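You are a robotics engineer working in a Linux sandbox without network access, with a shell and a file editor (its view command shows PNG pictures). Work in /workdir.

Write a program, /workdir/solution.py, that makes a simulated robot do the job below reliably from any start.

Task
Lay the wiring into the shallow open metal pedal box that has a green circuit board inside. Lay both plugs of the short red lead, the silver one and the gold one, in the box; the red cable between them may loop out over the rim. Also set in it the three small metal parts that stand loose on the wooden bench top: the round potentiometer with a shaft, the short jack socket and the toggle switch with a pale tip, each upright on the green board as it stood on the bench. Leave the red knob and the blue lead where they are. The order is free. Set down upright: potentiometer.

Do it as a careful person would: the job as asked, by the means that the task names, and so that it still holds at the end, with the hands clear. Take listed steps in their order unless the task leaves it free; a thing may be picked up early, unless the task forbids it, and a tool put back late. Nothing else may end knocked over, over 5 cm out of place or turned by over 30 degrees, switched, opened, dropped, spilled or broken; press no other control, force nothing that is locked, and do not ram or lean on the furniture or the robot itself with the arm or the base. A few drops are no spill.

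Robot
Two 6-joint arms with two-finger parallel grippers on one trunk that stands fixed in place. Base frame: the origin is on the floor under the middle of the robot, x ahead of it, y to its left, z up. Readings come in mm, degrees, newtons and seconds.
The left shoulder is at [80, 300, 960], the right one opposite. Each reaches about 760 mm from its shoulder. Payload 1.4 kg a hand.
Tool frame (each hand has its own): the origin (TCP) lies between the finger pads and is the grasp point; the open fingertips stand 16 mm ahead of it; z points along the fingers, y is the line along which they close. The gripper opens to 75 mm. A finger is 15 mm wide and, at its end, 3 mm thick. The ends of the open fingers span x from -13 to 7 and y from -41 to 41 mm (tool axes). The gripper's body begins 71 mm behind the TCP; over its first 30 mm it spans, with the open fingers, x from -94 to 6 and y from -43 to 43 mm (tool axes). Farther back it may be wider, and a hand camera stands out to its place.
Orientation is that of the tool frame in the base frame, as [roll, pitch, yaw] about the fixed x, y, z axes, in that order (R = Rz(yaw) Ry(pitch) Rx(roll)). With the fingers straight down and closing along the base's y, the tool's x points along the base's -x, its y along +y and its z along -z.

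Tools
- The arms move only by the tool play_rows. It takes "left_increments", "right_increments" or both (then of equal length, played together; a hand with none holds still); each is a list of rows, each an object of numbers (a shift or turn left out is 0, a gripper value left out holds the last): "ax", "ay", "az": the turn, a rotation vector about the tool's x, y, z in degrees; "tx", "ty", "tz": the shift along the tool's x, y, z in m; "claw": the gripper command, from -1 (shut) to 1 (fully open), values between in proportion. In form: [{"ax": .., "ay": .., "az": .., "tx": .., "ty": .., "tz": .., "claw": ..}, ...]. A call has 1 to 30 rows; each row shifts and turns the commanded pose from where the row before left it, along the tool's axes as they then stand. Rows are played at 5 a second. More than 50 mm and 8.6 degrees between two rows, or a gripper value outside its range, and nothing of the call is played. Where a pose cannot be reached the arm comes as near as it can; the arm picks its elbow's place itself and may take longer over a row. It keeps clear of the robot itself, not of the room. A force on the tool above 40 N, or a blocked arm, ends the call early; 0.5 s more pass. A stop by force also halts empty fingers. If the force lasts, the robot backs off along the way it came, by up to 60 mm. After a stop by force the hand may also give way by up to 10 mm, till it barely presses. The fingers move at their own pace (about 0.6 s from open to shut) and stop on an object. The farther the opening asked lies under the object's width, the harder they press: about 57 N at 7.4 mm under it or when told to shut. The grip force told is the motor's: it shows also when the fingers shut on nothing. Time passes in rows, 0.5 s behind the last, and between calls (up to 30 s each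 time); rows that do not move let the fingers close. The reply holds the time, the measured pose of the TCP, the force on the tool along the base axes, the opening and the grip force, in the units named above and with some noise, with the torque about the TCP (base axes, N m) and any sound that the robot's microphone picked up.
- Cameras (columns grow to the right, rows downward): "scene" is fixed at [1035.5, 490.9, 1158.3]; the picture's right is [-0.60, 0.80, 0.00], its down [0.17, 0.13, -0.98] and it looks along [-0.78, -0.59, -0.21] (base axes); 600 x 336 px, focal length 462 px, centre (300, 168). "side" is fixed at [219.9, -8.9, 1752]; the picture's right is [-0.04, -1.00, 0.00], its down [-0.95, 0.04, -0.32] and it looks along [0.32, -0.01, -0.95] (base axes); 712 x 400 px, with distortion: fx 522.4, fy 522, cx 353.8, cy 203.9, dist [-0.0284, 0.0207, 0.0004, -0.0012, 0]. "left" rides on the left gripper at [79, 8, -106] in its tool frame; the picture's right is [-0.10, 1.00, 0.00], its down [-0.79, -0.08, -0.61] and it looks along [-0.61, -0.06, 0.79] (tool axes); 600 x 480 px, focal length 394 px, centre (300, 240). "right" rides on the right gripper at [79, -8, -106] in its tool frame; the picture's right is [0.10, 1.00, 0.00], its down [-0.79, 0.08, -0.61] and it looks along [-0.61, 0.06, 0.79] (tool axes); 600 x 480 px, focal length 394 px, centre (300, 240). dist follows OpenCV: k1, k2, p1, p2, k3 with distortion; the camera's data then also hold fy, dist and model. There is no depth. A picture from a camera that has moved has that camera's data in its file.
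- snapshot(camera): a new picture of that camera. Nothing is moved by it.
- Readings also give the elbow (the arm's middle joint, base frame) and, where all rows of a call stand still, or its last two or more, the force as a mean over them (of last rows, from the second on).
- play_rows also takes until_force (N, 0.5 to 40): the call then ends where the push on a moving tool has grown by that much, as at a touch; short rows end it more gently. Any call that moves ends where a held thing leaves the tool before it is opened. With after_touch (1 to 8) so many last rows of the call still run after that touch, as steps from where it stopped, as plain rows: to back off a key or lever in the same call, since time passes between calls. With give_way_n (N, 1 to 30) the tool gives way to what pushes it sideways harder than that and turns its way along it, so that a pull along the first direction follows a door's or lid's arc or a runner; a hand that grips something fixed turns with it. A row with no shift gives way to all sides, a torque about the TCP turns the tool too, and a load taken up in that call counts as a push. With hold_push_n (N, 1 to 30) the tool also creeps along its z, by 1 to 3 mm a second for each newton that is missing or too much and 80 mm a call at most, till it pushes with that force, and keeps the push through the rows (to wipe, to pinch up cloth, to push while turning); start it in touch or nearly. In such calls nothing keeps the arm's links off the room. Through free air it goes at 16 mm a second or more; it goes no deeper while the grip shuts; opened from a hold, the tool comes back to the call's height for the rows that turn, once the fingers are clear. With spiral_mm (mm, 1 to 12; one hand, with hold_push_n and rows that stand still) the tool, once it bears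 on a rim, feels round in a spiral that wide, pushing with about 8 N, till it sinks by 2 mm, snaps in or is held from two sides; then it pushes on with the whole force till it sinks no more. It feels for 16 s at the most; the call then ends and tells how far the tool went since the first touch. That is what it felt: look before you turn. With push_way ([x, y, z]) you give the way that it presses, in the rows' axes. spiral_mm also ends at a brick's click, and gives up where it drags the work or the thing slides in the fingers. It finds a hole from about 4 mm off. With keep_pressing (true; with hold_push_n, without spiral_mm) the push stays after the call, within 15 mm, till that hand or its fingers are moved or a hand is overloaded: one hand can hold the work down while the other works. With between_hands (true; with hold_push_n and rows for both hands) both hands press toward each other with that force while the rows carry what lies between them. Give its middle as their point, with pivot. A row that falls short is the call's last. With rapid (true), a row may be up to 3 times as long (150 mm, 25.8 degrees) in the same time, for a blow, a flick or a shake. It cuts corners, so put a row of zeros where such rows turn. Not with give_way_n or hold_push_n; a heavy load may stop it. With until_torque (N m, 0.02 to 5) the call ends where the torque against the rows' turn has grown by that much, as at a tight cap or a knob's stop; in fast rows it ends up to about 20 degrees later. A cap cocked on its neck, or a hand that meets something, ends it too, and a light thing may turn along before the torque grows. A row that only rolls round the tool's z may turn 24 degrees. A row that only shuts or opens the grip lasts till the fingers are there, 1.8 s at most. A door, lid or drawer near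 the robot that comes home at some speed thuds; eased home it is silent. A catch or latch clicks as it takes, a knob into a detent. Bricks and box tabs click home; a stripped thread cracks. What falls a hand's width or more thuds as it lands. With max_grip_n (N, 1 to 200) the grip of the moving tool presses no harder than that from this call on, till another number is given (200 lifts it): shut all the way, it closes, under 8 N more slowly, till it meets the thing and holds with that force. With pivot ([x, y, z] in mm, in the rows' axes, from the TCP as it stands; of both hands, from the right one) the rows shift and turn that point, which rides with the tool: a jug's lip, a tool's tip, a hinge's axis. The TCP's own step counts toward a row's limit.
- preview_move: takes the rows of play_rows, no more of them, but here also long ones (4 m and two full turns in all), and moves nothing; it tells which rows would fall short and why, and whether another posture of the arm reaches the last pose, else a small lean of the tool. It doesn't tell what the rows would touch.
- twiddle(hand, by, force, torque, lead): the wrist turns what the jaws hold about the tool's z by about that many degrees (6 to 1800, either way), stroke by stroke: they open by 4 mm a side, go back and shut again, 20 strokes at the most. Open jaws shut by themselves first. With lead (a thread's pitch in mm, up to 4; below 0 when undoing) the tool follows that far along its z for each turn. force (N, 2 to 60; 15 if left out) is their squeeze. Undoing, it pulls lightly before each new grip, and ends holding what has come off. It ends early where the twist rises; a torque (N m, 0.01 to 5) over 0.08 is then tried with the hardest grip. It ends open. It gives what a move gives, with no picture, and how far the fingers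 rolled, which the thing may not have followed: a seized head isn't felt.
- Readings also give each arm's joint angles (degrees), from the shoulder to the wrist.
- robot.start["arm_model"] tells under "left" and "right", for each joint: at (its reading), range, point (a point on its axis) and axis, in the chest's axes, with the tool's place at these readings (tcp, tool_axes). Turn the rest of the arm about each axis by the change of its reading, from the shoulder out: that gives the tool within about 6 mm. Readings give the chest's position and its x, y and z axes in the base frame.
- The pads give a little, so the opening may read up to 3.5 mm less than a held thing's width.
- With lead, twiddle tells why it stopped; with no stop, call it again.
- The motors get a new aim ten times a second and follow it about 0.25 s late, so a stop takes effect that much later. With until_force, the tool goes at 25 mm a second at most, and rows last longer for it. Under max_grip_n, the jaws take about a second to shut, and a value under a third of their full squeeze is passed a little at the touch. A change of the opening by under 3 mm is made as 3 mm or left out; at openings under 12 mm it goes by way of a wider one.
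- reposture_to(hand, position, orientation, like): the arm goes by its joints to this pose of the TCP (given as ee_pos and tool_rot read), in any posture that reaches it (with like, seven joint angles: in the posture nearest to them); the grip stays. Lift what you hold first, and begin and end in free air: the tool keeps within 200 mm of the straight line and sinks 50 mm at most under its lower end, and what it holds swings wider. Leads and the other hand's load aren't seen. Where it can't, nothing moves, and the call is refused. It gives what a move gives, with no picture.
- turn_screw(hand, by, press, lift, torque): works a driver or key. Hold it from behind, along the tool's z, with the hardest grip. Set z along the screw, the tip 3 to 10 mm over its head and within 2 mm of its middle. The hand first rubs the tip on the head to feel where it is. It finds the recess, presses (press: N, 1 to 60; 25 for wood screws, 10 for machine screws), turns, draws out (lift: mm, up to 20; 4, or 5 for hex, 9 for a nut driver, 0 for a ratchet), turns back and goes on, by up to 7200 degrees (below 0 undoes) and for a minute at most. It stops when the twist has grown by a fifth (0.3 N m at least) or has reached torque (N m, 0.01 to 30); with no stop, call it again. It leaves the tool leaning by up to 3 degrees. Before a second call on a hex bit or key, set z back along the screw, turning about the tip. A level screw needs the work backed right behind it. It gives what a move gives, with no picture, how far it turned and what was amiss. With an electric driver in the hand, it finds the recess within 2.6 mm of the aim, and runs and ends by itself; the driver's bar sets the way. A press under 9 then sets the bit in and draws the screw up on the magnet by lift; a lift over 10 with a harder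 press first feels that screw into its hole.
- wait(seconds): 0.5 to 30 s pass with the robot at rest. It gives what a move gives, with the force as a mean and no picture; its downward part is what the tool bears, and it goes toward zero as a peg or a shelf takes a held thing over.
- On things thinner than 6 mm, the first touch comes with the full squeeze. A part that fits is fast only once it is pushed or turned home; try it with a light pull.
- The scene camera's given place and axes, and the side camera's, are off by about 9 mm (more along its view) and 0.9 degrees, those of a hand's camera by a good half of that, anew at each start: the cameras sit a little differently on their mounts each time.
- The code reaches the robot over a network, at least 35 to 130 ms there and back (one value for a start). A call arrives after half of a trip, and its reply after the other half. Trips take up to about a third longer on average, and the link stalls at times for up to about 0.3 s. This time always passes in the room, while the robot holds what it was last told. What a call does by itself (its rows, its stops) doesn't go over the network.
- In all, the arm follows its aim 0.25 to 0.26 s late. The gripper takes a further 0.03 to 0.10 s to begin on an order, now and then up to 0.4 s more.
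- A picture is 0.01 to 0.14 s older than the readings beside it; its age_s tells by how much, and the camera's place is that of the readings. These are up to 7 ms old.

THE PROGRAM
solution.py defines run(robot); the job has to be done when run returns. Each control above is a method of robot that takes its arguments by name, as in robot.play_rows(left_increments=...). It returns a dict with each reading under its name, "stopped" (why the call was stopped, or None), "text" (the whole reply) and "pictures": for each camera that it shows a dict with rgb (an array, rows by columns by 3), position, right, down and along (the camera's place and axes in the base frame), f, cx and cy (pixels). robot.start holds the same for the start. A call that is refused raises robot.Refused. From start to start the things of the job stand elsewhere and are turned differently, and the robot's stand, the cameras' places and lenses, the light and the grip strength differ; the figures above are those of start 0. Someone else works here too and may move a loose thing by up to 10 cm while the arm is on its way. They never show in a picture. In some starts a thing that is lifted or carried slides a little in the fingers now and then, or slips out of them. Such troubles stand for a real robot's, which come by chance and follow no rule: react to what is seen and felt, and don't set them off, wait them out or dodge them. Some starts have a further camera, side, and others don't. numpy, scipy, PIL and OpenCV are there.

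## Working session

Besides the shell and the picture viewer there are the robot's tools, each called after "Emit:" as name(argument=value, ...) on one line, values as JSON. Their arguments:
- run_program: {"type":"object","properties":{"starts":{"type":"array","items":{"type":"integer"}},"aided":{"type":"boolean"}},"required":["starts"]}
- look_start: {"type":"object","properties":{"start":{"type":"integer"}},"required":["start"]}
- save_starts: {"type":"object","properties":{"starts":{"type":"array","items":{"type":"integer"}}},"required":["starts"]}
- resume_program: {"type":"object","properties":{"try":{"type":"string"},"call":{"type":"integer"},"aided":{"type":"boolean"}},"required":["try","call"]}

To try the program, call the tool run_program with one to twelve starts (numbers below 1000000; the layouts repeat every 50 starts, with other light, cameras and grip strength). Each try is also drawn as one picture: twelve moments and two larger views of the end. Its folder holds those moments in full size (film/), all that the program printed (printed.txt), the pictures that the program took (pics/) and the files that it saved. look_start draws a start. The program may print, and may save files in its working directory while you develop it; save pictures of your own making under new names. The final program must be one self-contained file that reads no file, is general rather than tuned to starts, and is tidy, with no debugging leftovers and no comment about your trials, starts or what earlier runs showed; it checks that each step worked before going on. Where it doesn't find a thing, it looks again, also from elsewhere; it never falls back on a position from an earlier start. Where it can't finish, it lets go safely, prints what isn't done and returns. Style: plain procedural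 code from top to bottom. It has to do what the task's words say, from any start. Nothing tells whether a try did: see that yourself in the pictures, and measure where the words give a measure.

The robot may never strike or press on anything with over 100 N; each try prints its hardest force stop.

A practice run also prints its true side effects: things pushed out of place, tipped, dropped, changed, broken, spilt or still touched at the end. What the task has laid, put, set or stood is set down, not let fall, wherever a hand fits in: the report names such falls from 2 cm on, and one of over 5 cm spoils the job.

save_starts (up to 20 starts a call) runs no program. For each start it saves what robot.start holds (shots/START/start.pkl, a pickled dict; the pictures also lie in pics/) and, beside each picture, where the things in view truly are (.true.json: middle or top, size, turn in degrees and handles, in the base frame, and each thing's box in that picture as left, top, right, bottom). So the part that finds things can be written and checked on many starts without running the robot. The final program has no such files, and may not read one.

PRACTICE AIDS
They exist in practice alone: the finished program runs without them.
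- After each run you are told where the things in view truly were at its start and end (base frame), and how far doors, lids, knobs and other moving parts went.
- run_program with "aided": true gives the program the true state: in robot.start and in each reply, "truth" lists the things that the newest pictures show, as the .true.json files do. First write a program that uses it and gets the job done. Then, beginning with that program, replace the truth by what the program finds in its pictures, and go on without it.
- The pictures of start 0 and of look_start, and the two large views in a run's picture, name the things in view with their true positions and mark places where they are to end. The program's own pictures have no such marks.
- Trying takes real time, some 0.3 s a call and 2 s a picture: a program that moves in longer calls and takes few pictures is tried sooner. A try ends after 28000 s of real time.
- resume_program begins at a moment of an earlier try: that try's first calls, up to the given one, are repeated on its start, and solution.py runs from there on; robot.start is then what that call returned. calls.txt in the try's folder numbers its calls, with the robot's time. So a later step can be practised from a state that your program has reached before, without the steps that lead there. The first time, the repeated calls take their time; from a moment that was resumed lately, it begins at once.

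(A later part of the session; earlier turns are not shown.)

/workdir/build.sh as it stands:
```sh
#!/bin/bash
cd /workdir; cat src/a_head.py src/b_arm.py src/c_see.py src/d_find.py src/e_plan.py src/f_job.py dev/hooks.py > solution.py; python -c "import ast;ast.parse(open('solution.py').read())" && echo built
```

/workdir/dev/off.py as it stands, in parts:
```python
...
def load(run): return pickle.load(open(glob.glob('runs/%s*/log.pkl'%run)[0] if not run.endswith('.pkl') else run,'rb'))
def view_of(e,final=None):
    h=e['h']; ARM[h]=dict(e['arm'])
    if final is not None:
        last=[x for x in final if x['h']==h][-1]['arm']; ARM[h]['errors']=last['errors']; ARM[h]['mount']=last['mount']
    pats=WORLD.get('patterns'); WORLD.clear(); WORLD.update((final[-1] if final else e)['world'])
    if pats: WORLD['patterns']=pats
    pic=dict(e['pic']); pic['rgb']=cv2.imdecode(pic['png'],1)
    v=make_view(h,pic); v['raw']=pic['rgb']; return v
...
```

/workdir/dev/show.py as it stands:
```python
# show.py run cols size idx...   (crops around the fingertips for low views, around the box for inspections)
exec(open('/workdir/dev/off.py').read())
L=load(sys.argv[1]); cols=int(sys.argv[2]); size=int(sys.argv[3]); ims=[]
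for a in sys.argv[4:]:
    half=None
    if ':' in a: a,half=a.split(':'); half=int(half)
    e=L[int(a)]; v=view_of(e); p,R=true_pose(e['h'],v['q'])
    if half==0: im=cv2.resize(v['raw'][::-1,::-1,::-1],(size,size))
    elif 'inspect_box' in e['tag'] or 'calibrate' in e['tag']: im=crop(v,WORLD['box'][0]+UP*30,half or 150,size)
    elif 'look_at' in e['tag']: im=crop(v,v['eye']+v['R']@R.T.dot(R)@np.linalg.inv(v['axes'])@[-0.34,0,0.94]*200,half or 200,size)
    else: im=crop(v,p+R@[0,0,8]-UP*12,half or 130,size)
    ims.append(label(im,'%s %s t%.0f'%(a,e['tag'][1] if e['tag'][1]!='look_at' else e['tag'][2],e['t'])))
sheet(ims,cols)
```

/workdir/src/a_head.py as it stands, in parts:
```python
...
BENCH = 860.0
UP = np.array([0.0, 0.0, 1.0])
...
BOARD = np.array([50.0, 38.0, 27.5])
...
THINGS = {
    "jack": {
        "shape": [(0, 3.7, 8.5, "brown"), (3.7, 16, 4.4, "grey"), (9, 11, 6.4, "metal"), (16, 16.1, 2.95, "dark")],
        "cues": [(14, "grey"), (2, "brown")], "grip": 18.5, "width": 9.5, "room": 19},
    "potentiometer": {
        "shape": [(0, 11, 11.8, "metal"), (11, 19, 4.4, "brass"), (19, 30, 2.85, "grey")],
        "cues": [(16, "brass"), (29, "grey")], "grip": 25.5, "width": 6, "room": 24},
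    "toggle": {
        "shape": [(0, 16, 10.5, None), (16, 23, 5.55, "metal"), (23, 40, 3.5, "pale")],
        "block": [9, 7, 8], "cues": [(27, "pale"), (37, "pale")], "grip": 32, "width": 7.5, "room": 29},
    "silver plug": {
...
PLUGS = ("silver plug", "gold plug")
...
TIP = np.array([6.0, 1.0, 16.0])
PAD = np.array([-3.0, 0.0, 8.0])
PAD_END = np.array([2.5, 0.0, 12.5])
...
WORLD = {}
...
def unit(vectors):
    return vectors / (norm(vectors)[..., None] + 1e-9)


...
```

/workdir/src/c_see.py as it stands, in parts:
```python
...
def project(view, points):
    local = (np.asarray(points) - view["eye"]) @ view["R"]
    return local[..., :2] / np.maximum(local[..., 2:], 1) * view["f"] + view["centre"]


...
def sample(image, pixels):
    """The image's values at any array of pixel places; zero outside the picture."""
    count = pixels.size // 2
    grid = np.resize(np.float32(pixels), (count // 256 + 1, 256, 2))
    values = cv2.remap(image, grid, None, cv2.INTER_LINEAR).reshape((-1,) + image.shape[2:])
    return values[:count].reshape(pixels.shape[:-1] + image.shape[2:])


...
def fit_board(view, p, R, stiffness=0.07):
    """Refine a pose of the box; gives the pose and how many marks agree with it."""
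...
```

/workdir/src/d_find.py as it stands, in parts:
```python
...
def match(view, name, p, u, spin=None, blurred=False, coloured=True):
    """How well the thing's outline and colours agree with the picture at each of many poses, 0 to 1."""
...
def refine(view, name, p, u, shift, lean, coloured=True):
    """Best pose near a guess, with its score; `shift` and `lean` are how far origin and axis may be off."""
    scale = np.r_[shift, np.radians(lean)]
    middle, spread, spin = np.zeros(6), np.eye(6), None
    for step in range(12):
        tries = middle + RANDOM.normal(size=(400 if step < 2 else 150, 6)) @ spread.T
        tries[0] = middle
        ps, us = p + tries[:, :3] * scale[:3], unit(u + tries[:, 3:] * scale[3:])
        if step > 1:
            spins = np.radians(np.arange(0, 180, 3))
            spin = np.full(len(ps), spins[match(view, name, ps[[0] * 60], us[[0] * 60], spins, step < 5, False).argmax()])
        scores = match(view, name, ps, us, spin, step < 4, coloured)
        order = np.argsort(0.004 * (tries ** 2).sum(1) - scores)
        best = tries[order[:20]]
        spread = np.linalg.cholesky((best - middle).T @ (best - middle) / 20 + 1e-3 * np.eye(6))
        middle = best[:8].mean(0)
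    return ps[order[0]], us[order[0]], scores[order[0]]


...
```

```bash
cd /workdir; grep -hE 'TROUBLE|STOPPED|LOST' runs/015*/notes.txt | cut -c1-150; python - <<'E'
import pickle,glob,numpy as np
np.set_printoptions(precision=1,suppress=True)
rec=[]
for f in sorted(glob.glob('runs/015*/rec.pkl')):
    for r in pickle.load(open(f,'rb')): r['run']=f[14:16]; rec.append(r)
for n in ('jack','potentiometer','toggle'):
    print(n)
    for r in sorted([r for r in rec if r['name']==n],key=lambda r:r['rel'][0]):
        d=None
        if r['o2'] is not None:
            d=r['o2'][0]-r['o']*[1,0,1]; a=r['a']; fw=np.cross([0,1,0],a); d=np.array([d@fw,d[1],d@a]); d=(d,round(np.degrees(np.arccos(min(1,r['o2'][1]@a)))))
        print(' ',r['run'],r['pic'],'tilt %2.0f'%r['tilt'],'along %5.1f lat %4.1f tip h %4.1f'%(r['rel'][0],r['rel'][1],-r['rel'][2]),'F',r['force'],'w',r['w'],r['w2'],d)
E
```

```text
[83] STOPPED 325 stopped in row 3 (left hand): the held thing left the tool; the commanded pose is now the measured one
[83] TROUBLE the left arm was stopped (stopped in row 3 (left hand): the held thing left the tool; the commanded pose is now the measured one)
[32] TROUBLE the potentiometer is no longer where it was
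[11] TROUBLE the jack is no longer where it was
[22] TROUBLE the jack is no longer where it was
[37] TROUBLE the jack is no longer where it was
[57] TROUBLE the jack is no longer where it was
jack
  6/ 70 tilt 44 along  -5.8 lat -1.1 tip h  4.4 F 30 w 8.0 8.0 (array([-1.5, -0.3, -0.7]), 3)
  3/ 93 tilt 44 along  -4.9 lat  0.0 tip h 10.0 F 30 w 0.0 0 None
  6/ 86 tilt 44 along  -4.9 lat -0.5 tip h  6.3 F 30 w 7.6 7.6 (array([-0.8, -0.4, -2.4]), 2)
  0/ 91 tilt 44 along  -3.9 lat -1.0 tip h  4.6 F 12 w 8.4 8.4 (array([-1.9,  0.9,  0.7]), 3)
  0/ 56 tilt 48 along  -3.9 lat -1.1 tip h  9.2 F 30 w 7.7 7.7 (array([0. , 0. , 0.1]), 1)
  1/ 13 tilt 44 along  -3.6 lat -0.9 tip h  5.8 F 12 w 8.4 8.4 (array([ 3.2,  1. , -0.2]), 1)
  6/ 42 tilt 44 along  -3.1 lat  0.0 tip h  6.4 F 30 w 8.0 8.0 (array([ 1.6, -0.5, -1.9]), 2)
  3/ 73 tilt 44 along  -3.1 lat -1.7 tip h  6.6 F 12 w 8.4 8.4 (array([-0.2, -1.3, -0.8]), 1)
  0/ 76 tilt 44 along  -3.0 lat  0.1 tip h  8.2 F 12 w 8.2 8.2 (array([-1.1,  0.5, -0.3]), 1)
  1/ 72 tilt 30 along  -2.4 lat -0.7 tip h  6.3 F 30 w 7.8 7.8 (array([-0.7,  0.9, -0.4]), 2)
  3/ 45 tilt 44 along  -2.2 lat -0.3 tip h 10.0 F 30 w 8.1 8.1 (array([ 0.1, -1.2,  1.2]), 1)
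  0/ 28 tilt 48 along  -1.9 lat -0.7 tip h  4.7 F 12 w 8.4 8.4 (array([-3.4,  0.5,  0.2]), 3)
  3/ 12 tilt 44 along  -0.8 lat -2.5 tip h  7.3 F 12 w 8.4 8.4 (array([-1.2, -1.5,  0.7]), 1)
  3/ 29 tilt 44 along  -0.6 lat -1.8 tip h 10.7 F 12 w 8.4 8.4 (array([ 0.6, -1.6,  0.2]), 1)
  3/ 61 tilt 37 along  -0.5 lat -1.3 tip h  6.1 F 12 w 0.0 0 None
  1/ 88 tilt 48 along  -0.1 lat -2.7 tip h 10.1 F 30 w 7.8 7.8 (array([ 0.4,  1.2, -0.8]), 0)
  1/ 26 tilt 30 along  -0.1 lat -0.3 tip h 10.1 F 12 w 8.1 8.1 (array([2.3, 1.2, 0.9]), 0)
  3/ 89 tilt 37 along   0.3 lat -1.2 tip h  7.9 F 30 w 8.1 8.1 (array([-0.7, -1.5, -0. ]), 2)
  1/ 30 tilt 44 along   0.5 lat  0.4 tip h  6.0 F 12 w 8.1 8.1 (array([ 0.6,  1.2, -0.7]), 0)
  0/ 40 tilt 36 along   0.6 lat  0.1 tip h  7.7 F 30 w 7.7 7.7 (array([-0.9,  0.6,  0.3]), 1)
  6/ 74 tilt 30 along   2.9 lat -1.0 tip h  6.9 F 12 w 8.2 8.2 (array([-1.5,  0.3, -1.1]), 3)
  0/ 24 tilt 30 along   3.0 lat  0.1 tip h  9.6 F 12 w 8.4 8.4 (array([1.8, 0.5, 1.4]), 1)
  0/ 60 tilt 30 along   3.0 lat  0.2 tip h  8.2 F 12 w 8.2 8.2 (array([ 0.3,  0.7, -0.5]), 3)
  1/ 76 tilt 36 along   3.4 lat  1.0 tip h  7.8 F 30 w 7.8 7.8 (array([0.5, 0.8, 1.2]), 2)
  0/ 87 tilt 36 along   5.4 lat -0.5 tip h  6.3 F 30 w 7.7 7.7 (array([ 1.5,  0.8, -0.9]), 2)
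  6/ 54 tilt 36 along   5.4 lat -0.3 tip h  7.6 F 30 w 8.0 8.0 (array([-0.8, -0.3, -0.7]), 1)
  0/ 44 tilt 30 along   5.9 lat -0.8 tip h  8.1 F 30 w 7.7 7.7 (array([ 1. ,  0.9, -0.4]), 3)
  3/ 41 tilt 36 along   6.2 lat  0.6 tip h  6.5 F 12 w 0.0 0 None
  3/ 25 tilt 44 along   7.3 lat  0.2 tip h  7.5 F 12 w 8.4 8.4 (array([-1. , -1.8,  0.6]), 2)
  1/ 40 tilt 36 along   7.3 lat  0.8 tip h 10.1 F 12 w 8.1 8.1 (array([0., 0., 0.]), 0)
  6/ 26 tilt 30 along   7.7 lat -1.2 tip h 11.7 F 30 w 7.8 7.8 (array([-1.6, -0.2, -1.6]), 1)
  1/ 60 tilt 37 along   8.3 lat  0.8 tip h  9.7 F 30 w 7.8 7.8 (array([-0.1,  0.8, -0.3]), 1)
  0/ 72 tilt 30 along   8.4 lat -0.2 tip h  6.7 F 30 w 7.9 7.9 (array([ 1.7,  0.6, -0.6]), 2)
  1/ 92 tilt 48 along   8.6 lat -0.1 tip h  7.7 F 12 w 8.1 7.8 (array([-1.8,  1.6, -1.7]), 1)
  3/ 57 tilt 30 along   9.3 lat -0.5 tip h 11.5 F 30 w 7.8 7.8 (array([-0.6, -1.2, -1.1]), 0)
  0/ 12 tilt 44 along  10.0 lat -1.7 tip h  8.6 F 30 w 7.9 7.9 (array([-1.3,  0. , -0.4]), 2)
  6/ 90 tilt 36 along  10.7 lat  0.6 tip h  7.4 F 30 w 8.0 8.0 (array([-2.7,  0.1, -0.2]), 2)
  1/ 44 tilt 30 along  11.1 lat  0.0 tip h  8.8 F 12 w 8.1 8.1 (array([0., 0., 0.]), 0)
  1/ 56 tilt 30 along  12.6 lat -0.4 tip h  5.8 F 12 w 8.4 8.4 (array([ 0.4,  0.4, -0.5]), 4)
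  3/ 77 tilt 30 along  13.7 lat  0.0 tip h  8.7 F 12 w 8.4 8.4 (array([-1.5, -1.3, -0.4]), 1)
potentiometer
  6/ 15 tilt 50 along  -8.4 lat  0.9 tip h 15.4 F 30 w 4.6 4.6 (array([-0.3, -0.2, -1.6]), 1)
  6/ 30 tilt 50 along  -8.1 lat  0.6 tip h 13.3 F 30 w 4.8 4.8 (array([ 0.6, -0.2, -1.1]), 1)
  0/ 80 tilt 44 along  -7.8 lat  1.3 tip h 14.6 F 30 w 4.3 4.3 (array([-0.3,  1.2, -0.3]), 2)
  1/ 64 tilt 50 along  -7.5 lat -0.5 tip h 13.8 F 30 w 4.6 4.6 (array([-1.4,  1.2, -2.7]), 2)
  6/ 61 tilt 44 along  -6.9 lat  0.9 tip h 13.5 F 12 w 5.0 5.0 (array([ 0.5, -0.5, -1.1]), 3)
  3/ 16 tilt 30 along  -3.0 lat -0.2 tip h 14.2 F 30 w 4.6 4.6 (array([-1.4, -1.2, -2.2]), 3)
  6/ 78 tilt 36 along  -2.7 lat -0.3 tip h 17.9 F 30 w 4.6 4.6 (array([-0.9, -0.6, -1.8]), 3)
  1/ 48 tilt 34 along   0.1 lat -0.5 tip h 17.3 F 12 w 4.6 4.6 (array([0.8, 0.9, 0.6]), 2)
  0/ 48 tilt 36 along   1.6 lat  1.0 tip h 15.5 F 12 w 5.0 5.0 (array([-0.9,  0.5, -0.4]), 2)
  6/ 46 tilt 31 along   2.8 lat -0.1 tip h 18.0 F 12 w 5.0 5.0 (array([ 2.7, -0.7,  0.2]), 4)
  3/ 49 tilt 44 along   3.5 lat -0.2 tip h 16.1 F 12 w 4.9 4.9 (array([-1.1, -1.5, -0.3]), 3)
  1/ 80 tilt 36 along   3.9 lat -0.0 tip h 15.2 F 12 w 4.9 4.6 (array([-0.6,  1. ,  0.2]), 3)
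  0/ 64 tilt 50 along   3.9 lat -0.5 tip h 12.7 F 12 w 5.3 5.3 (array([ 0.7,  0.7, -0.7]), 2)
  3/ 65 tilt 50 along   4.2 lat  0.4 tip h 16.3 F 12 w 4.9 4.9 (array([-1.7, -1.5, -0.2]), 1)
  3/ 33 tilt 44 along   4.6 lat  1.3 tip h 14.7 F 12 w 5.2 5.2 (array([-1.3, -1.4,  1. ]), 1)
  0/ 32 tilt 30 along   7.2 lat  1.2 tip h 16.4 F 30 w 4.8 4.8 (array([ 1.4,  0.4, -1.1]), 1)
  1/ 18 tilt 35 along   7.4 lat -0.3 tip h 15.4 F 30 w 4.6 4.6 (array([ 0. ,  1.1, -0.8]), 0)
  3/ 81 tilt 36 along   7.6 lat -0.5 tip h 14.8 F 12 w 4.9 4.9 (array([-1.9, -1.1,  0.1]), 2)
  0/ 16 tilt 44 along   9.5 lat  1.0 tip h 17.6 F 12 w 5.0 5.0 (array([1.1, 0.7, 0.8]), 1)
toggle
  1/ 68 tilt 36 along  -6.7 lat  1.3 tip h 19.2 F 30 w 5.4 5.4 (array([-0.7,  0.8,  1.8]), 2)
  0/ 20 tilt 44 along  -6.4 lat  1.1 tip h 17.9 F 12 w 5.8 5.8 (array([ 1.7,  1. , -0.2]), 2)
  0/ 36 tilt 52 along  -5.2 lat  1.6 tip h 18.8 F 12 w 6.0 6.0 (array([-1. ,  0.2,  1. ]), 3)
  1/ 36 tilt 36 along  -4.6 lat  0.6 tip h 17.5 F 30 w 5.7 5.7 (array([0.3, 0.5, 0.2]), 4)
  1/ 52 tilt 36 along  -3.1 lat  0.4 tip h 18.1 F 12 w 5.7 5.7 (array([-1.5,  0.8, -0.5]), 3)
  1/ 84 tilt 52 along  -2.1 lat  0.5 tip h 19.9 F 30 w 6.2 6.2 (array([ 0.3,  0.8, -1.4]), 1)
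  6/ 19 tilt 38 along  -1.0 lat -1.9 tip h 18.0 F 30 w 6.3 6.3 (array([ 1.1, -0.4, -2.7]), 5)
  3/ 21 tilt 30 along  -0.5 lat -0.5 tip h 22.2 F 12 w 6.4 6.4 (array([-1.1, -1.7, -1. ]), 0)
  3/ 37 tilt 44 along  -0.0 lat -0.2 tip h 21.8 F 12 w 6.4 6.4 (array([-1.5, -1.1,  1.7]), 3)
  0/ 68 tilt 52 along   0.9 lat -0.0 tip h 19.7 F 12 w 6.2 6.2 (array([-0.7, -0. ,  1.3]), 1)
  6/ 82 tilt 39 along   1.4 lat  0.3 tip h 22.9 F 30 w 6.7 6.7 (array([ 2.5, -0.7, -1.5]), 3)
  3/ 69 tilt 52 along   2.5 lat -0.3 tip h 21.3 F 30 w 6.4 6.4 (array([ 0.8, -0.5,  0.9]), 3)
  3/ 85 tilt 44 along   3.4 lat -0.1 tip h 23.6 F 12 w 6.4 6.4 (array([-0.7, -0.7, -0.5]), 2)
  6/ 34 tilt 38 along   4.1 lat -0.1 tip h 19.4 F 12 w 6.5 6.5 (array([ 3.1, -0.1, -2.4]), 4)
  0/ 83 tilt 36 along   4.6 lat -0.3 tip h 18.4 F 12 w 17.0 0 None
  0/ 52 tilt 44 along   4.8 lat -0.3 tip h 22.3 F 30 w 6.5 6.5 (array([-3. ,  0.3, -1.4]), 1)
  1/ 22 tilt 44 along   6.2 lat  1.5 tip h 23.8 F 12 w 7.3 7.3 (array([2.7, 0.7, 1.9]), 1)
  3/ 53 tilt 36 along   6.9 lat -1.5 tip h 22.7 F 30 w 6.7 6.7 (array([ 0.4, -1.7, -0.2]), 0)
  6/ 50 tilt 36 along   9.5 lat -0.6 tip h 24.2 F 30 w 6.7 6.7 (array([ 1.7, -1.2,  0.2]), 1)
  6/ 65 tilt 52 along   9.8 lat -0.1 tip h 19.5 F 12 w 7.3 7.3 (array([ 2.4, -0.8, -2.3]), 3)
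```

```bash
cd /workdir && grep -B3 -A2 -E 'TROUBLE' runs/015*/notes.txt | cut -c10-150; python dev/show.py 015_start3 4 400 40 41 60 61 92 93 44 45
```

```text
start0/notes.txt-[82] track toggle [ 4.2 -1.4 -2. ] 0.67 True | err [ 2.7 -0.9 -2.7] tilt 0 yaw -132.0
start0/notes.txt-[83] track toggle [-1.1  0.5  1.1] 0.68 True | err [ 1.7 -0.4 -1.6] tilt 0 yaw -132.0
start0/notes.txt-[83] STOPPED 325 stopped in row 3 (left hand): the held thing left the tool; the commanded pose is now the measured one
start0/notes.txt:[83] TROUBLE the left arm was stopped (stopped in row 3 (left hand): the held thing left the tool; the commanded pose is now
start0/notes.txt-[83] CASE toggle tilt 36 rel [  4.6  -0.3 -18.4] F 12 w 17.0 0 hand moved [-0.2  0.  -0.4] slid None
start0/notes.txt-[84] locate jack 0 [535.  194.  859.7] [0. 0. 1.] 0.71 | err [ 0.3  4.8 -0.3] tilt 0 yaw 131.0

start1/notes.txt-[30] CASE jack tilt 44 rel [ 0.5  0.4 -6. ] F 12 w 8.1 8.1 hand moved [0.5 0.9 0. ] slid [ 0.6  1.2 -0.7]
start1/notes.txt-[31] locate potentiometer 0 [698.7 338.6 860.9] [0. 0. 1.] 0.43 | err [50.9 12.6  0.9] tilt 0 yaw -109.0
start1/notes.txt-[32] track potentiometer [ 0. -0.  0.] 0.0 True | err [50.9 12.6  1. ] tilt 0 yaw -109.0
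start1/notes.txt:[32] TROUBLE the potentiometer is no longer where it was
start1/notes.txt-[33] locate toggle 0 [641.7 187.3 856.5] [0. 0. 1.] 0.64 | err [ 8.1 -1.4 -3.5] tilt 0 yaw -151.0
start1/notes.txt-[34] track toggle [-3.   0.4  0.9] 0.58 True | err [ 5.1 -0.9 -2.6] tilt 0 yaw -151.0

start6/notes.txt-[9] locate jack 0 [557.8 224.2 859.5] [0. 0. 1.] 0.73 | err [-4.   5.6 -0.5] tilt 0 yaw 145.0
start6/notes.txt-[10] track jack [ 4.5 -3.   0. ] 0.41 True | err [ 0.5  2.6 -0.5] tilt 0 yaw 145.0
start6/notes.txt-[11] track jack [ 2.9  2.2 -0.1] 0.23 True | err [ 3.4  4.8 -0.5] tilt 0 yaw 145.0
start6/notes.txt:[11] TROUBLE the jack is no longer where it was
start6/notes.txt-[12] locate potentiometer 0 [528.9  96.7 858.9] [0. 0. 1.] 0.63 | err [-2.5  1.5 -1.1] tilt 0 yaw -26.0
start6/notes.txt-[13] track potentiometer [ 1.6 -1.7  2.7] 0.68 True | err [-1.  -0.2  1.6] tilt 0 yaw -26.0

start6/notes.txt-[20] locate jack 0 [558.4 224.2 859.3] [0. 0. 1.] 0.72 | err [-3.4  5.6 -0.7] tilt 0 yaw 145.0
start6/notes.txt-[21] track jack [ 2.5 -1.6  0.4] 0.57 True | err [-0.9  4.  -0.3] tilt 0 yaw 145.0
start6/notes.txt-[22] track jack [2.9 2.  2.2] 0.24 True | err [2.  6.  1.9] tilt 0 yaw 145.0
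start6/notes.txt:[22] TROUBLE the jack is no longer where it was
start6/notes.txt-[23] locate jack 0 [556.9 224.3 860.1] [0. 0. 1.] 0.74 | err [-4.9  5.7  0.1] tilt 0 yaw 145.0
start6/notes.txt-[24] track jack [ 2.2 -2.6 -0.8] 0.68 True | err [-2.7  3.1 -0.7] tilt 0 yaw 145.0

start6/notes.txt-[35] locate jack 0 [559.1 224.7 860.3] [0. 0. 1.] 0.71 | err [-3.7  5.1  0.3] tilt 0 yaw 146.0
start6/notes.txt-[36] track jack [ 4.3 -1.4 -0.6] 0.55 True | err [ 0.6  3.7 -0.3] tilt 0 yaw 146.0
start6/notes.txt-[37] track jack [ 0.2  2.4 -0.9] 0.23 True | err [ 0.8  6.1 -1.2] tilt 0 yaw 146.0
start6/notes.txt:[37] TROUBLE the jack is no longer where it was
start6/notes.txt-[38] locate jack 0 [558.9 223.7 859.3] [0. 0. 1.] 0.72 | err [-3.9  4.1 -0.7] tilt 0 yaw 146.0
start6/notes.txt-[39] track jack [ 2.8 -1.4  0.3] 0.59 True | err [-1.   2.7 -0.3] tilt 0 yaw 146.0

start6/notes.txt-[55] locate jack 0 [558.8 221.7 860.1] [0. 0. 1.] 0.7 | err [-4.9  4.1  0.1] tilt 0 yaw 144.0
start6/notes.txt-[56] track jack [ 2.3 -1.2  0.2] 0.57 True | err [-2.6  3.   0.4] tilt 0 yaw 144.0
start6/notes.txt-[57] track jack [1.4 3.4 2. ] 0.22 True | err [-1.2  6.4  2.4] tilt 0 yaw 144.0
start6/notes.txt:[57] TROUBLE the jack is no longer where it was
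start6/notes.txt-[58] locate potentiometer 0 [528.9  93.1 858.7] [0. 0. 1.] 0.64 | err [-1.5  2.  -1.3] tilt 0 yaw -27.0
start6/notes.txt-[59] track potentiometer [ 1.4 -0.2  2.5] 0.7 True | err [-0.1  1.8  1.2] tilt 0 yaw -27.0
```

View /workdir/m.png

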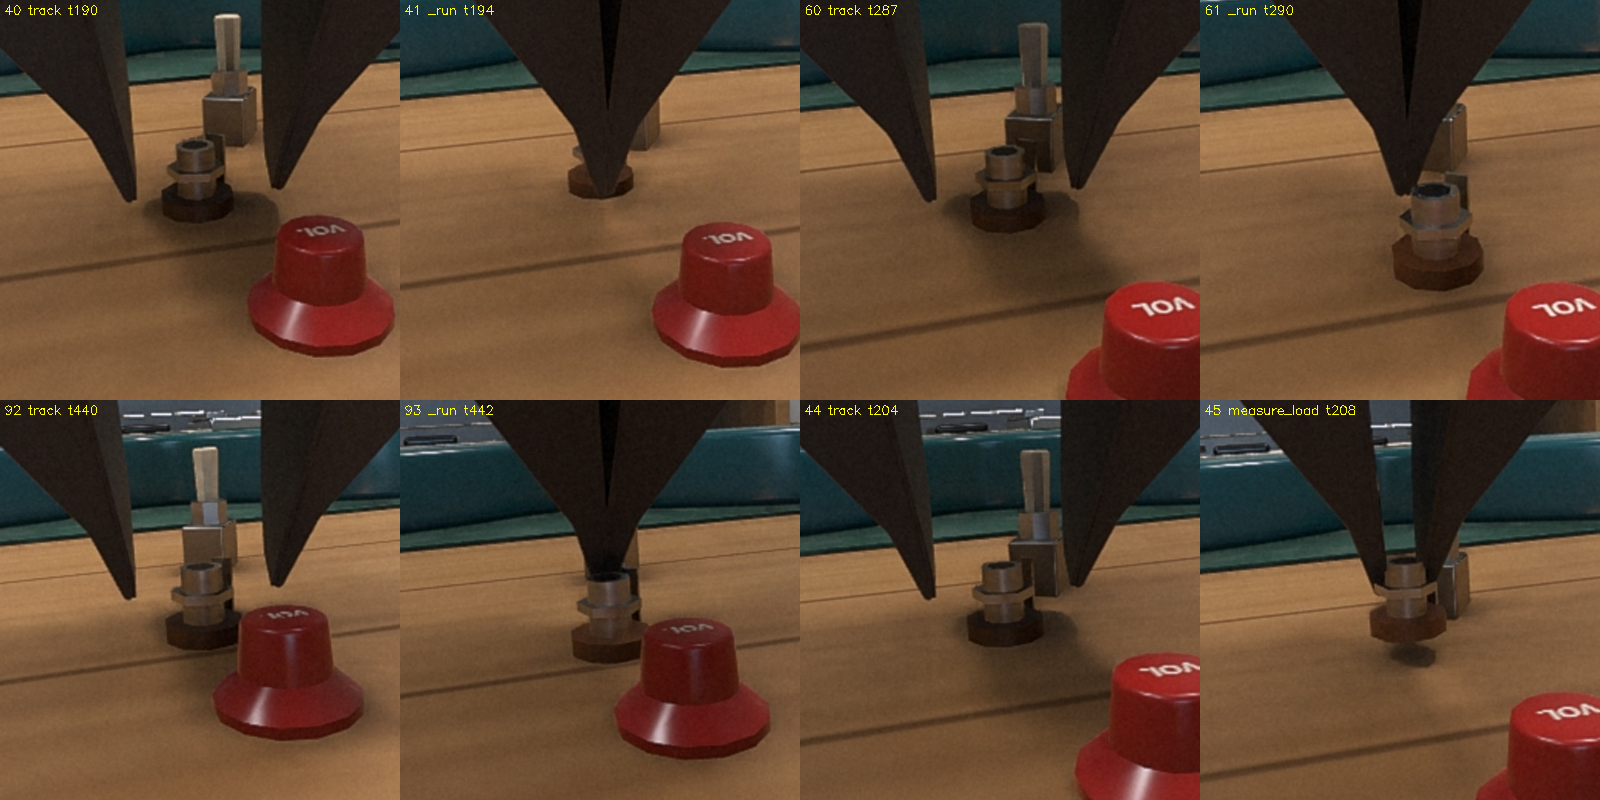

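```bash
cd /workdir && python - <<'E'
s=open('src/a_head.py').read()
s=s.replace('"grip": 18.5','"grip": 21').replace('"grip": 25.5','"grip": 28.5').replace('"grip": 32','"grip": 35').replace("PAD = np.array([-3.0, 0.0, 8.0])","PAD = np.array([-4.5, 0.0, 8.0])")
open('src/a_head.py','w').write(s)
s=open('src/d_find.py').read()
s=s.replace("scores = match(view, name, ps, us, spin, step < 4, coloured)","scores = match(view, name, ps, us, spin, step < 4, coloured and step < 4)")
s=s.replace("    return ps[order[0]], us[order[0]], scores[order[0]]\n","    return ps[order[0]], us[order[0]], match(view, name, ps, us, spin, False, coloured)[order[0]]\n")
open('src/d_find.py','w').write(s)
E
cat > dev/t14.py <<'E'
# fit the shapes on views of the board, with the origin held at its true height
exec(open('/workdir/dev/off.py').read())
import copy
cases={n:[] for n in THINGS}
for run in ['013']+['014_start%d'%s for s in (1,2,4,6)]:
    L=load(run)
    for i,e in enumerate(L[:-1]):
        if 'inspect_box' not in e['tag']: continue
        v=view_of(e); p,R,c=fit_board(v,*WORLD['box'])
        if c<24: continue
        dz=(p+R[:,2]*BOARD[2])[2]-BENCH-BOARD[2]
        for n in e['placed']:
            q,u=L[i+1]['seen'][n]; q=q.copy(); ray=unit(q-v['eye']); z=BENCH+BOARD[2]+dz+(7.5 if n in PLUGS else 0); q=q+ray*(z-q[2])/ray[2]
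            q,u,sc=refine(v,n,q,u,(1.5,1.5,0.01),(3,3,1) if n in PLUGS else (0,0,0),False)
            if sc>0.42: cases[n].append([v,q,u])
def total(n,update=False):
    THINGS[n].pop('probes',None); t=[]
    for c in cases[n]:
        v,q,u=c; d=np.mgrid[-3:4,-3:4,:1].reshape(3,-1).T*0.3; sc=match(v,n,q+d,np.tile(u,(len(d),1)),None,False,False); t.append(sc.max())
        if update: c[1]=q+d[sc.argmax()]
    return np.mean(t)
for n in THINGS:
    if n in PLUGS: cases[n]=cases['silver plug']+cases['gold plug'] if n==PLUGS[0] else []
    if not cases[n]: continue
    sh=[list(c) for c in THINGS[n]['shape']]; THINGS[n]['shape']=sh; best=total(n,True); print(n,len(cases[n]),'before %.3f'%best)
    slots=[[(i,2)] for i in range(len(sh)) if sh[i][3]]; zs=sorted({c[k] for c in sh for k in (0,1)})
    slots+=[[(i,k) for i in range(len(sh)) for k in (0,1) if sh[i][k]==z] for z in zs if z!=0]
    for it in range(8):
        for sl in slots:
            for d in (0.15,-0.15) if sl[0][1]==2 else (0.4,-0.4):
                for i,k in sl: sh[i][k]+=d
                t=total(n)
                if t>best: best=t; break
                for i,k in sl: sh[i][k]-=d
        best=total(n,True)
    print('   after %.3f'%best,[[round(x,2) for x in c[:3]] for c in sh])
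E
python dev/t14.py
cat > dev/t15.py <<'E'
exec(open('/workdir/dev/off.py').read())
def check(view,p,R):
    grid=np.mgrid[-64:65:2,-52:53:2,:1].reshape(3,-1).T+UP*BOARD[2]
    green=sample(view['green'],project(view,p+grid@R.T)); inset=(BOARD-abs(grid))[:,:2].min(1)
    return green[inset>0].mean(), green[inset<-4].sum()/(green[inset>0].sum()+1)
for run in ['013']+['014_start%d'%s for s in (1,2,4,6)]:
    L=load(run)
    for i,e in enumerate(L):
        if e['tag'][1]!='measure_load' and 'inspect_box' not in e['tag']: continue
        v=view_of(e); p,R=WORLD['box']
        print(run,i,e['tag'][1][:4],len(e['placed']),'%.2f %.3f'%check(v,p,R),' | ',' '.join('%.2f/%.2f'%check(v,p+d,R) for d in ([12,0,0],[-12,0,0],[0,12,0],[0,-12,0],[40,0,0],[-40,0,0])))
E
python dev/t15.py
```

```text
jack 28 before 0.655
   after 0.661 [[0, 3.7, 8.65], [3.7, 16.0, 4.55], [9.0, 11.0, 6.4], [16.0, 16.1, 2.8]]
potentiometer 21 before 0.576
   after 0.584 [[0, 10.6, 11.8], [10.6, 19.0, 4.4], [19.0, 30.0, 2.7]]
toggle 14 before 0.609
   after 0.620 [[0, 15.6, 10.5], [15.6, 23.0, 5.55], [23.0, 39.6, 3.5]]
silver plug 19 before 0.551
   after 0.591 [[-47.2, -20.4, 3.1], [-20.4, 19.1, 7.15], [19.1, 30.0, 3.85], [30.0, 41.2, 3.25]]
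013 16 meas 0 0.71 0.000  |  0.60/0.17 0.68/0.04 0.64/0.12 0.59/0.23 0.40/0.21 0.47/0.18
013 18 look 1 0.72 0.000  |  0.62/0.17 0.68/0.08 0.62/0.16 0.60/0.19 0.41/0.18 0.49/0.15
013 22 meas 1 0.46 0.000  |  0.35/0.29 0.43/0.09 0.44/0.11 0.34/0.39 0.18/0.42 0.36/0.08
013 24 look 2 0.64 0.000  |  0.54/0.19 0.57/0.10 0.54/0.14 0.51/0.25 0.39/0.13 0.37/0.19
013 29 meas 2 0.44 0.000  |  0.46/0.00 0.36/0.23 0.38/0.16 0.36/0.26 0.35/0.11 0.19/0.38
013 30 meas 2 0.39 0.028  |  0.34/0.11 0.36/0.10 0.34/0.22 0.29/0.37 0.21/0.31 0.24/0.23
013 32 look 3 0.61 0.000  |  0.50/0.21 0.58/0.07 0.50/0.19 0.49/0.25 0.35/0.16 0.40/0.17
013 38 meas 3 0.47 0.005  |  0.35/0.24 0.44/0.06 0.34/0.30 0.45/0.08 0.20/0.29 0.33/0.13
013 40 look 4 0.50 0.011  |  0.44/0.16 0.47/0.11 0.36/0.34 0.48/0.13 0.32/0.11 0.32/0.18
013 41 look 4 0.37 0.005  |  0.37/0.02 0.33/0.16 0.26/0.32 0.36/0.11 0.29/0.08 0.17/0.35
013 42 look 4 0.53 0.015  |  0.42/0.24 0.50/0.10 0.40/0.23 0.44/0.25 0.29/0.14 0.33/0.19
013 52 meas 4 0.32 0.005  |  0.21/0.45 0.33/0.08 0.27/0.14 0.28/0.14 0.12/0.25 0.25/0.09
013 54 look 5 0.34 0.010  |  0.26/0.27 0.32/0.12 0.31/0.20 0.31/0.14 0.20/0.09 0.23/0.15
013 55 look 5 0.17 0.027  |  0.18/0.05 0.14/0.30 0.14/0.55 0.19/0.17 0.15/0.08 0.06/0.61
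013 56 look 5 0.40 0.037  |  0.31/0.35 0.38/0.11 0.38/0.05 0.31/0.28 0.21/0.18 0.27/0.15
013 57 look 5 0.34 0.012  |  0.26/0.34 0.34/0.12 0.31/0.19 0.31/0.16 0.19/0.12 0.24/0.15
014_start1 16 meas 0 0.72 0.001  |  0.63/0.17 0.67/0.09 0.66/0.11 0.58/0.15 0.41/0.24 0.45/0.16
014_start1 18 look 1 0.74 0.000  |  0.68/0.13 0.68/0.11 0.67/0.09 0.59/0.23 0.47/0.15 0.44/0.26
014_start1 24 meas 1 0.60 0.027  |  0.49/0.23 0.61/0.06 0.53/0.18 0.49/0.21 0.29/0.36 0.47/0.12
014_start1 26 look 2 0.63 0.002  |  0.52/0.18 0.60/0.11 0.53/0.23 0.57/0.10 0.31/0.35 0.45/0.12
014_start1 31 meas 2 0.48 0.007  |  0.39/0.28 0.48/0.07 0.45/0.16 0.38/0.24 0.20/0.38 0.40/0.09
014_start1 33 look 3 0.58 0.000  |  0.50/0.17 0.51/0.15 0.49/0.14 0.47/0.20 0.30/0.21 0.36/0.16
014_start1 39 meas 3 0.46 0.025  |  0.38/0.14 0.43/0.11 0.39/0.22 0.41/0.12 0.22/0.32 0.28/0.24
014_start1 41 look 4 0.49 0.004  |  0.42/0.18 0.45/0.13 0.36/0.38 0.48/0.10 0.26/0.34 0.31/0.19
014_start1 42 look 4 0.28 0.011  |  0.28/0.02 0.23/0.29 0.19/0.56 0.28/0.11 0.21/0.25 0.11/0.47
014_start1 47 meas 4 0.41 0.013  |  0.31/0.25 0.40/0.06 0.33/0.22 0.33/0.15 0.15/0.32 0.29/0.16
014_start1 49 look 5 0.39 0.008  |  0.31/0.21 0.36/0.13 0.30/0.39 0.35/0.18 0.17/0.36 0.27/0.16
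014_start1 50 look 5 0.15 0.012  |  0.14/0.06 0.13/0.32 0.10/0.92 0.18/0.10 0.09/0.54 0.07/0.30
014_start2 16 meas 0 0.60 0.003  |  0.47/0.14 0.56/0.06 0.54/0.11 0.51/0.14 0.13/0.96 0.40/0.12
014_start2 18 look 1 0.68 0.001  |  0.58/0.16 0.59/0.17 0.62/0.10 0.57/0.19 0.29/0.38 0.37/0.20
014_start2 22 meas 1 0.56 0.006  |  0.43/0.25 0.52/0.12 0.50/0.14 0.47/0.13 0.17/0.62 0.38/0.09
014_start2 24 look 2 0.60 0.000  |  0.49/0.22 0.54/0.17 0.53/0.14 0.51/0.17 0.22/0.45 0.37/0.13
014_start2 30 meas 2 0.45 0.006  |  0.41/0.11 0.41/0.17 0.39/0.17 0.41/0.13 0.18/0.62 0.29/0.14
014_start2 31 meas 2 0.32 0.062  |  0.24/0.42 0.32/0.17 0.31/0.11 0.27/0.08 0.11/0.62 0.25/0.11
014_start2 33 look 3 0.58 0.003  |  0.44/0.30 0.55/0.13 0.50/0.18 0.49/0.13 0.19/0.54 0.39/0.14
014_start2 40 meas 3 0.39 0.009  |  0.29/0.32 0.38/0.07 0.35/0.14 0.34/0.14 0.08/0.80 0.30/0.14
014_start2 42 look 4 0.48 0.001  |  0.37/0.33 0.47/0.14 0.38/0.18 0.43/0.12 0.16/0.41 0.32/0.15
014_start2 47 meas 4 0.29 0.001  |  0.17/0.44 0.28/0.04 0.24/0.17 0.24/0.12 0.03/1.53 0.24/0.06
014_start2 48 meas 4 0.20 0.013  |  0.11/0.31 0.19/0.01 0.17/0.13 0.17/0.16 0.01/4.15 0.17/0.09
014_start2 50 look 5 0.37 0.001  |  0.27/0.41 0.36/0.13 0.36/0.03 0.30/0.18 0.12/0.41 0.26/0.13
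014_start2 51 look 5 0.15 0.000  |  0.12/0.23 0.13/0.28 0.15/0.10 0.14/0.18 0.07/0.39 0.09/0.15
014_start2 52 look 5 0.42 0.002  |  0.33/0.36 0.40/0.13 0.40/0.03 0.31/0.27 0.14/0.39 0.30/0.11
014_start4 16 meas 0 0.62 0.000  |  0.51/0.18 0.56/0.09 0.57/0.07 0.49/0.17 0.34/0.21 0.41/0.13
014_start4 18 look 1 0.69 0.000  |  0.58/0.18 0.65/0.08 0.62/0.18 0.59/0.16 0.36/0.22 0.51/0.11
014_start4 21 look 1 0.68 0.000  |  0.57/0.19 0.65/0.08 0.62/0.15 0.57/0.19 0.36/0.21 0.49/0.11
014_start4 26 meas 1 0.56 0.001  |  0.45/0.20 0.55/0.06 0.54/0.13 0.46/0.25 0.27/0.28 0.44/0.10
014_start4 28 look 2 0.58 0.000  |  0.47/0.23 0.53/0.11 0.52/0.18 0.47/0.24 0.28/0.23 0.40/0.12
014_start4 32 meas 2 0.48 0.001  |  0.37/0.29 0.45/0.08 0.43/0.17 0.37/0.24 0.21/0.26 0.35/0.09
014_start4 34 look 3 0.52 0.008  |  0.43/0.21 0.46/0.19 0.51/0.07 0.41/0.27 0.28/0.19 0.33/0.23
014_start4 40 meas 3 0.39 0.006  |  0.35/0.03 0.33/0.08 0.32/0.25 0.34/0.13 0.24/0.17 0.20/0.25
014_start4 42 look 4 0.50 0.009  |  0.42/0.17 0.47/0.11 0.38/0.27 0.44/0.16 0.30/0.13 0.30/0.18
014_start4 43 look 4 0.30 0.003  |  0.30/0.03 0.25/0.28 0.20/0.59 0.32/0.08 0.24/0.10 0.13/0.30
014_start4 49 meas 4 0.24 0.014  |  0.24/0.02 0.21/0.12 0.17/0.38 0.21/0.13 0.15/0.20 0.13/0.24
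014_start4 51 look 5 0.36 0.010  |  0.29/0.22 0.33/0.14 0.32/0.15 0.28/0.28 0.19/0.13 0.22/0.13
014_start4 52 look 5 0.16 0.004  |  0.16/0.05 0.12/0.41 0.13/0.50 0.18/0.12 0.12/0.11 0.07/0.21
014_start6 17 meas 0 0.62 0.026  |  0.47/0.19 0.58/0.09 0.56/0.15 0.54/0.13 0.13/1.16 0.41/0.18
014_start6 19 look 1 0.74 0.000  |  0.64/0.20 0.66/0.18 0.65/0.10 0.63/0.15 0.31/0.43 0.39/0.33
014_start6 23 meas 1 0.59 0.012  |  0.47/0.27 0.56/0.12 0.54/0.14 0.51/0.09 0.21/0.61 0.37/0.17
014_start6 25 look 2 0.64 0.001  |  0.51/0.27 0.62/0.16 0.55/0.20 0.56/0.13 0.25/0.56 0.41/0.19
014_start6 29 meas 2 0.53 0.022  |  0.48/0.17 0.47/0.18 0.49/0.15 0.44/0.20 0.21/0.57 0.32/0.23
014_start6 30 meas 2 0.44 0.029  |  0.37/0.28 0.38/0.21 0.39/0.19 0.35/0.21 0.18/0.55 0.26/0.23
014_start6 32 look 3 0.62 0.003  |  0.52/0.25 0.59/0.14 0.54/0.13 0.52/0.21 0.22/0.55 0.38/0.27
014_start6 38 meas 3 0.49 0.010  |  0.37/0.26 0.45/0.10 0.41/0.19 0.43/0.10 0.09/1.36 0.35/0.17
014_start6 40 look 4 0.44 0.002  |  0.36/0.13 0.38/0.22 0.32/0.27 0.44/0.07 0.16/0.61 0.24/0.24
014_start6 41 look 4 0.26 0.001  |  0.24/0.04 0.19/0.34 0.17/0.37 0.29/0.02 0.14/0.49 0.09/0.48
014_start6 46 meas 4 0.39 0.003  |  0.24/0.43 0.38/0.07 0.32/0.20 0.33/0.10 0.04/1.98 0.31/0.14
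014_start6 48 look 5 0.32 0.000  |  0.24/0.22 0.24/0.25 0.26/0.15 0.28/0.13 0.12/0.45 0.15/0.34
014_start6 49 look 5 0.15 0.011  |  0.15/0.12 0.10/0.62 0.09/0.62 0.20/0.03 0.10/0.63 0.04/0.59
```

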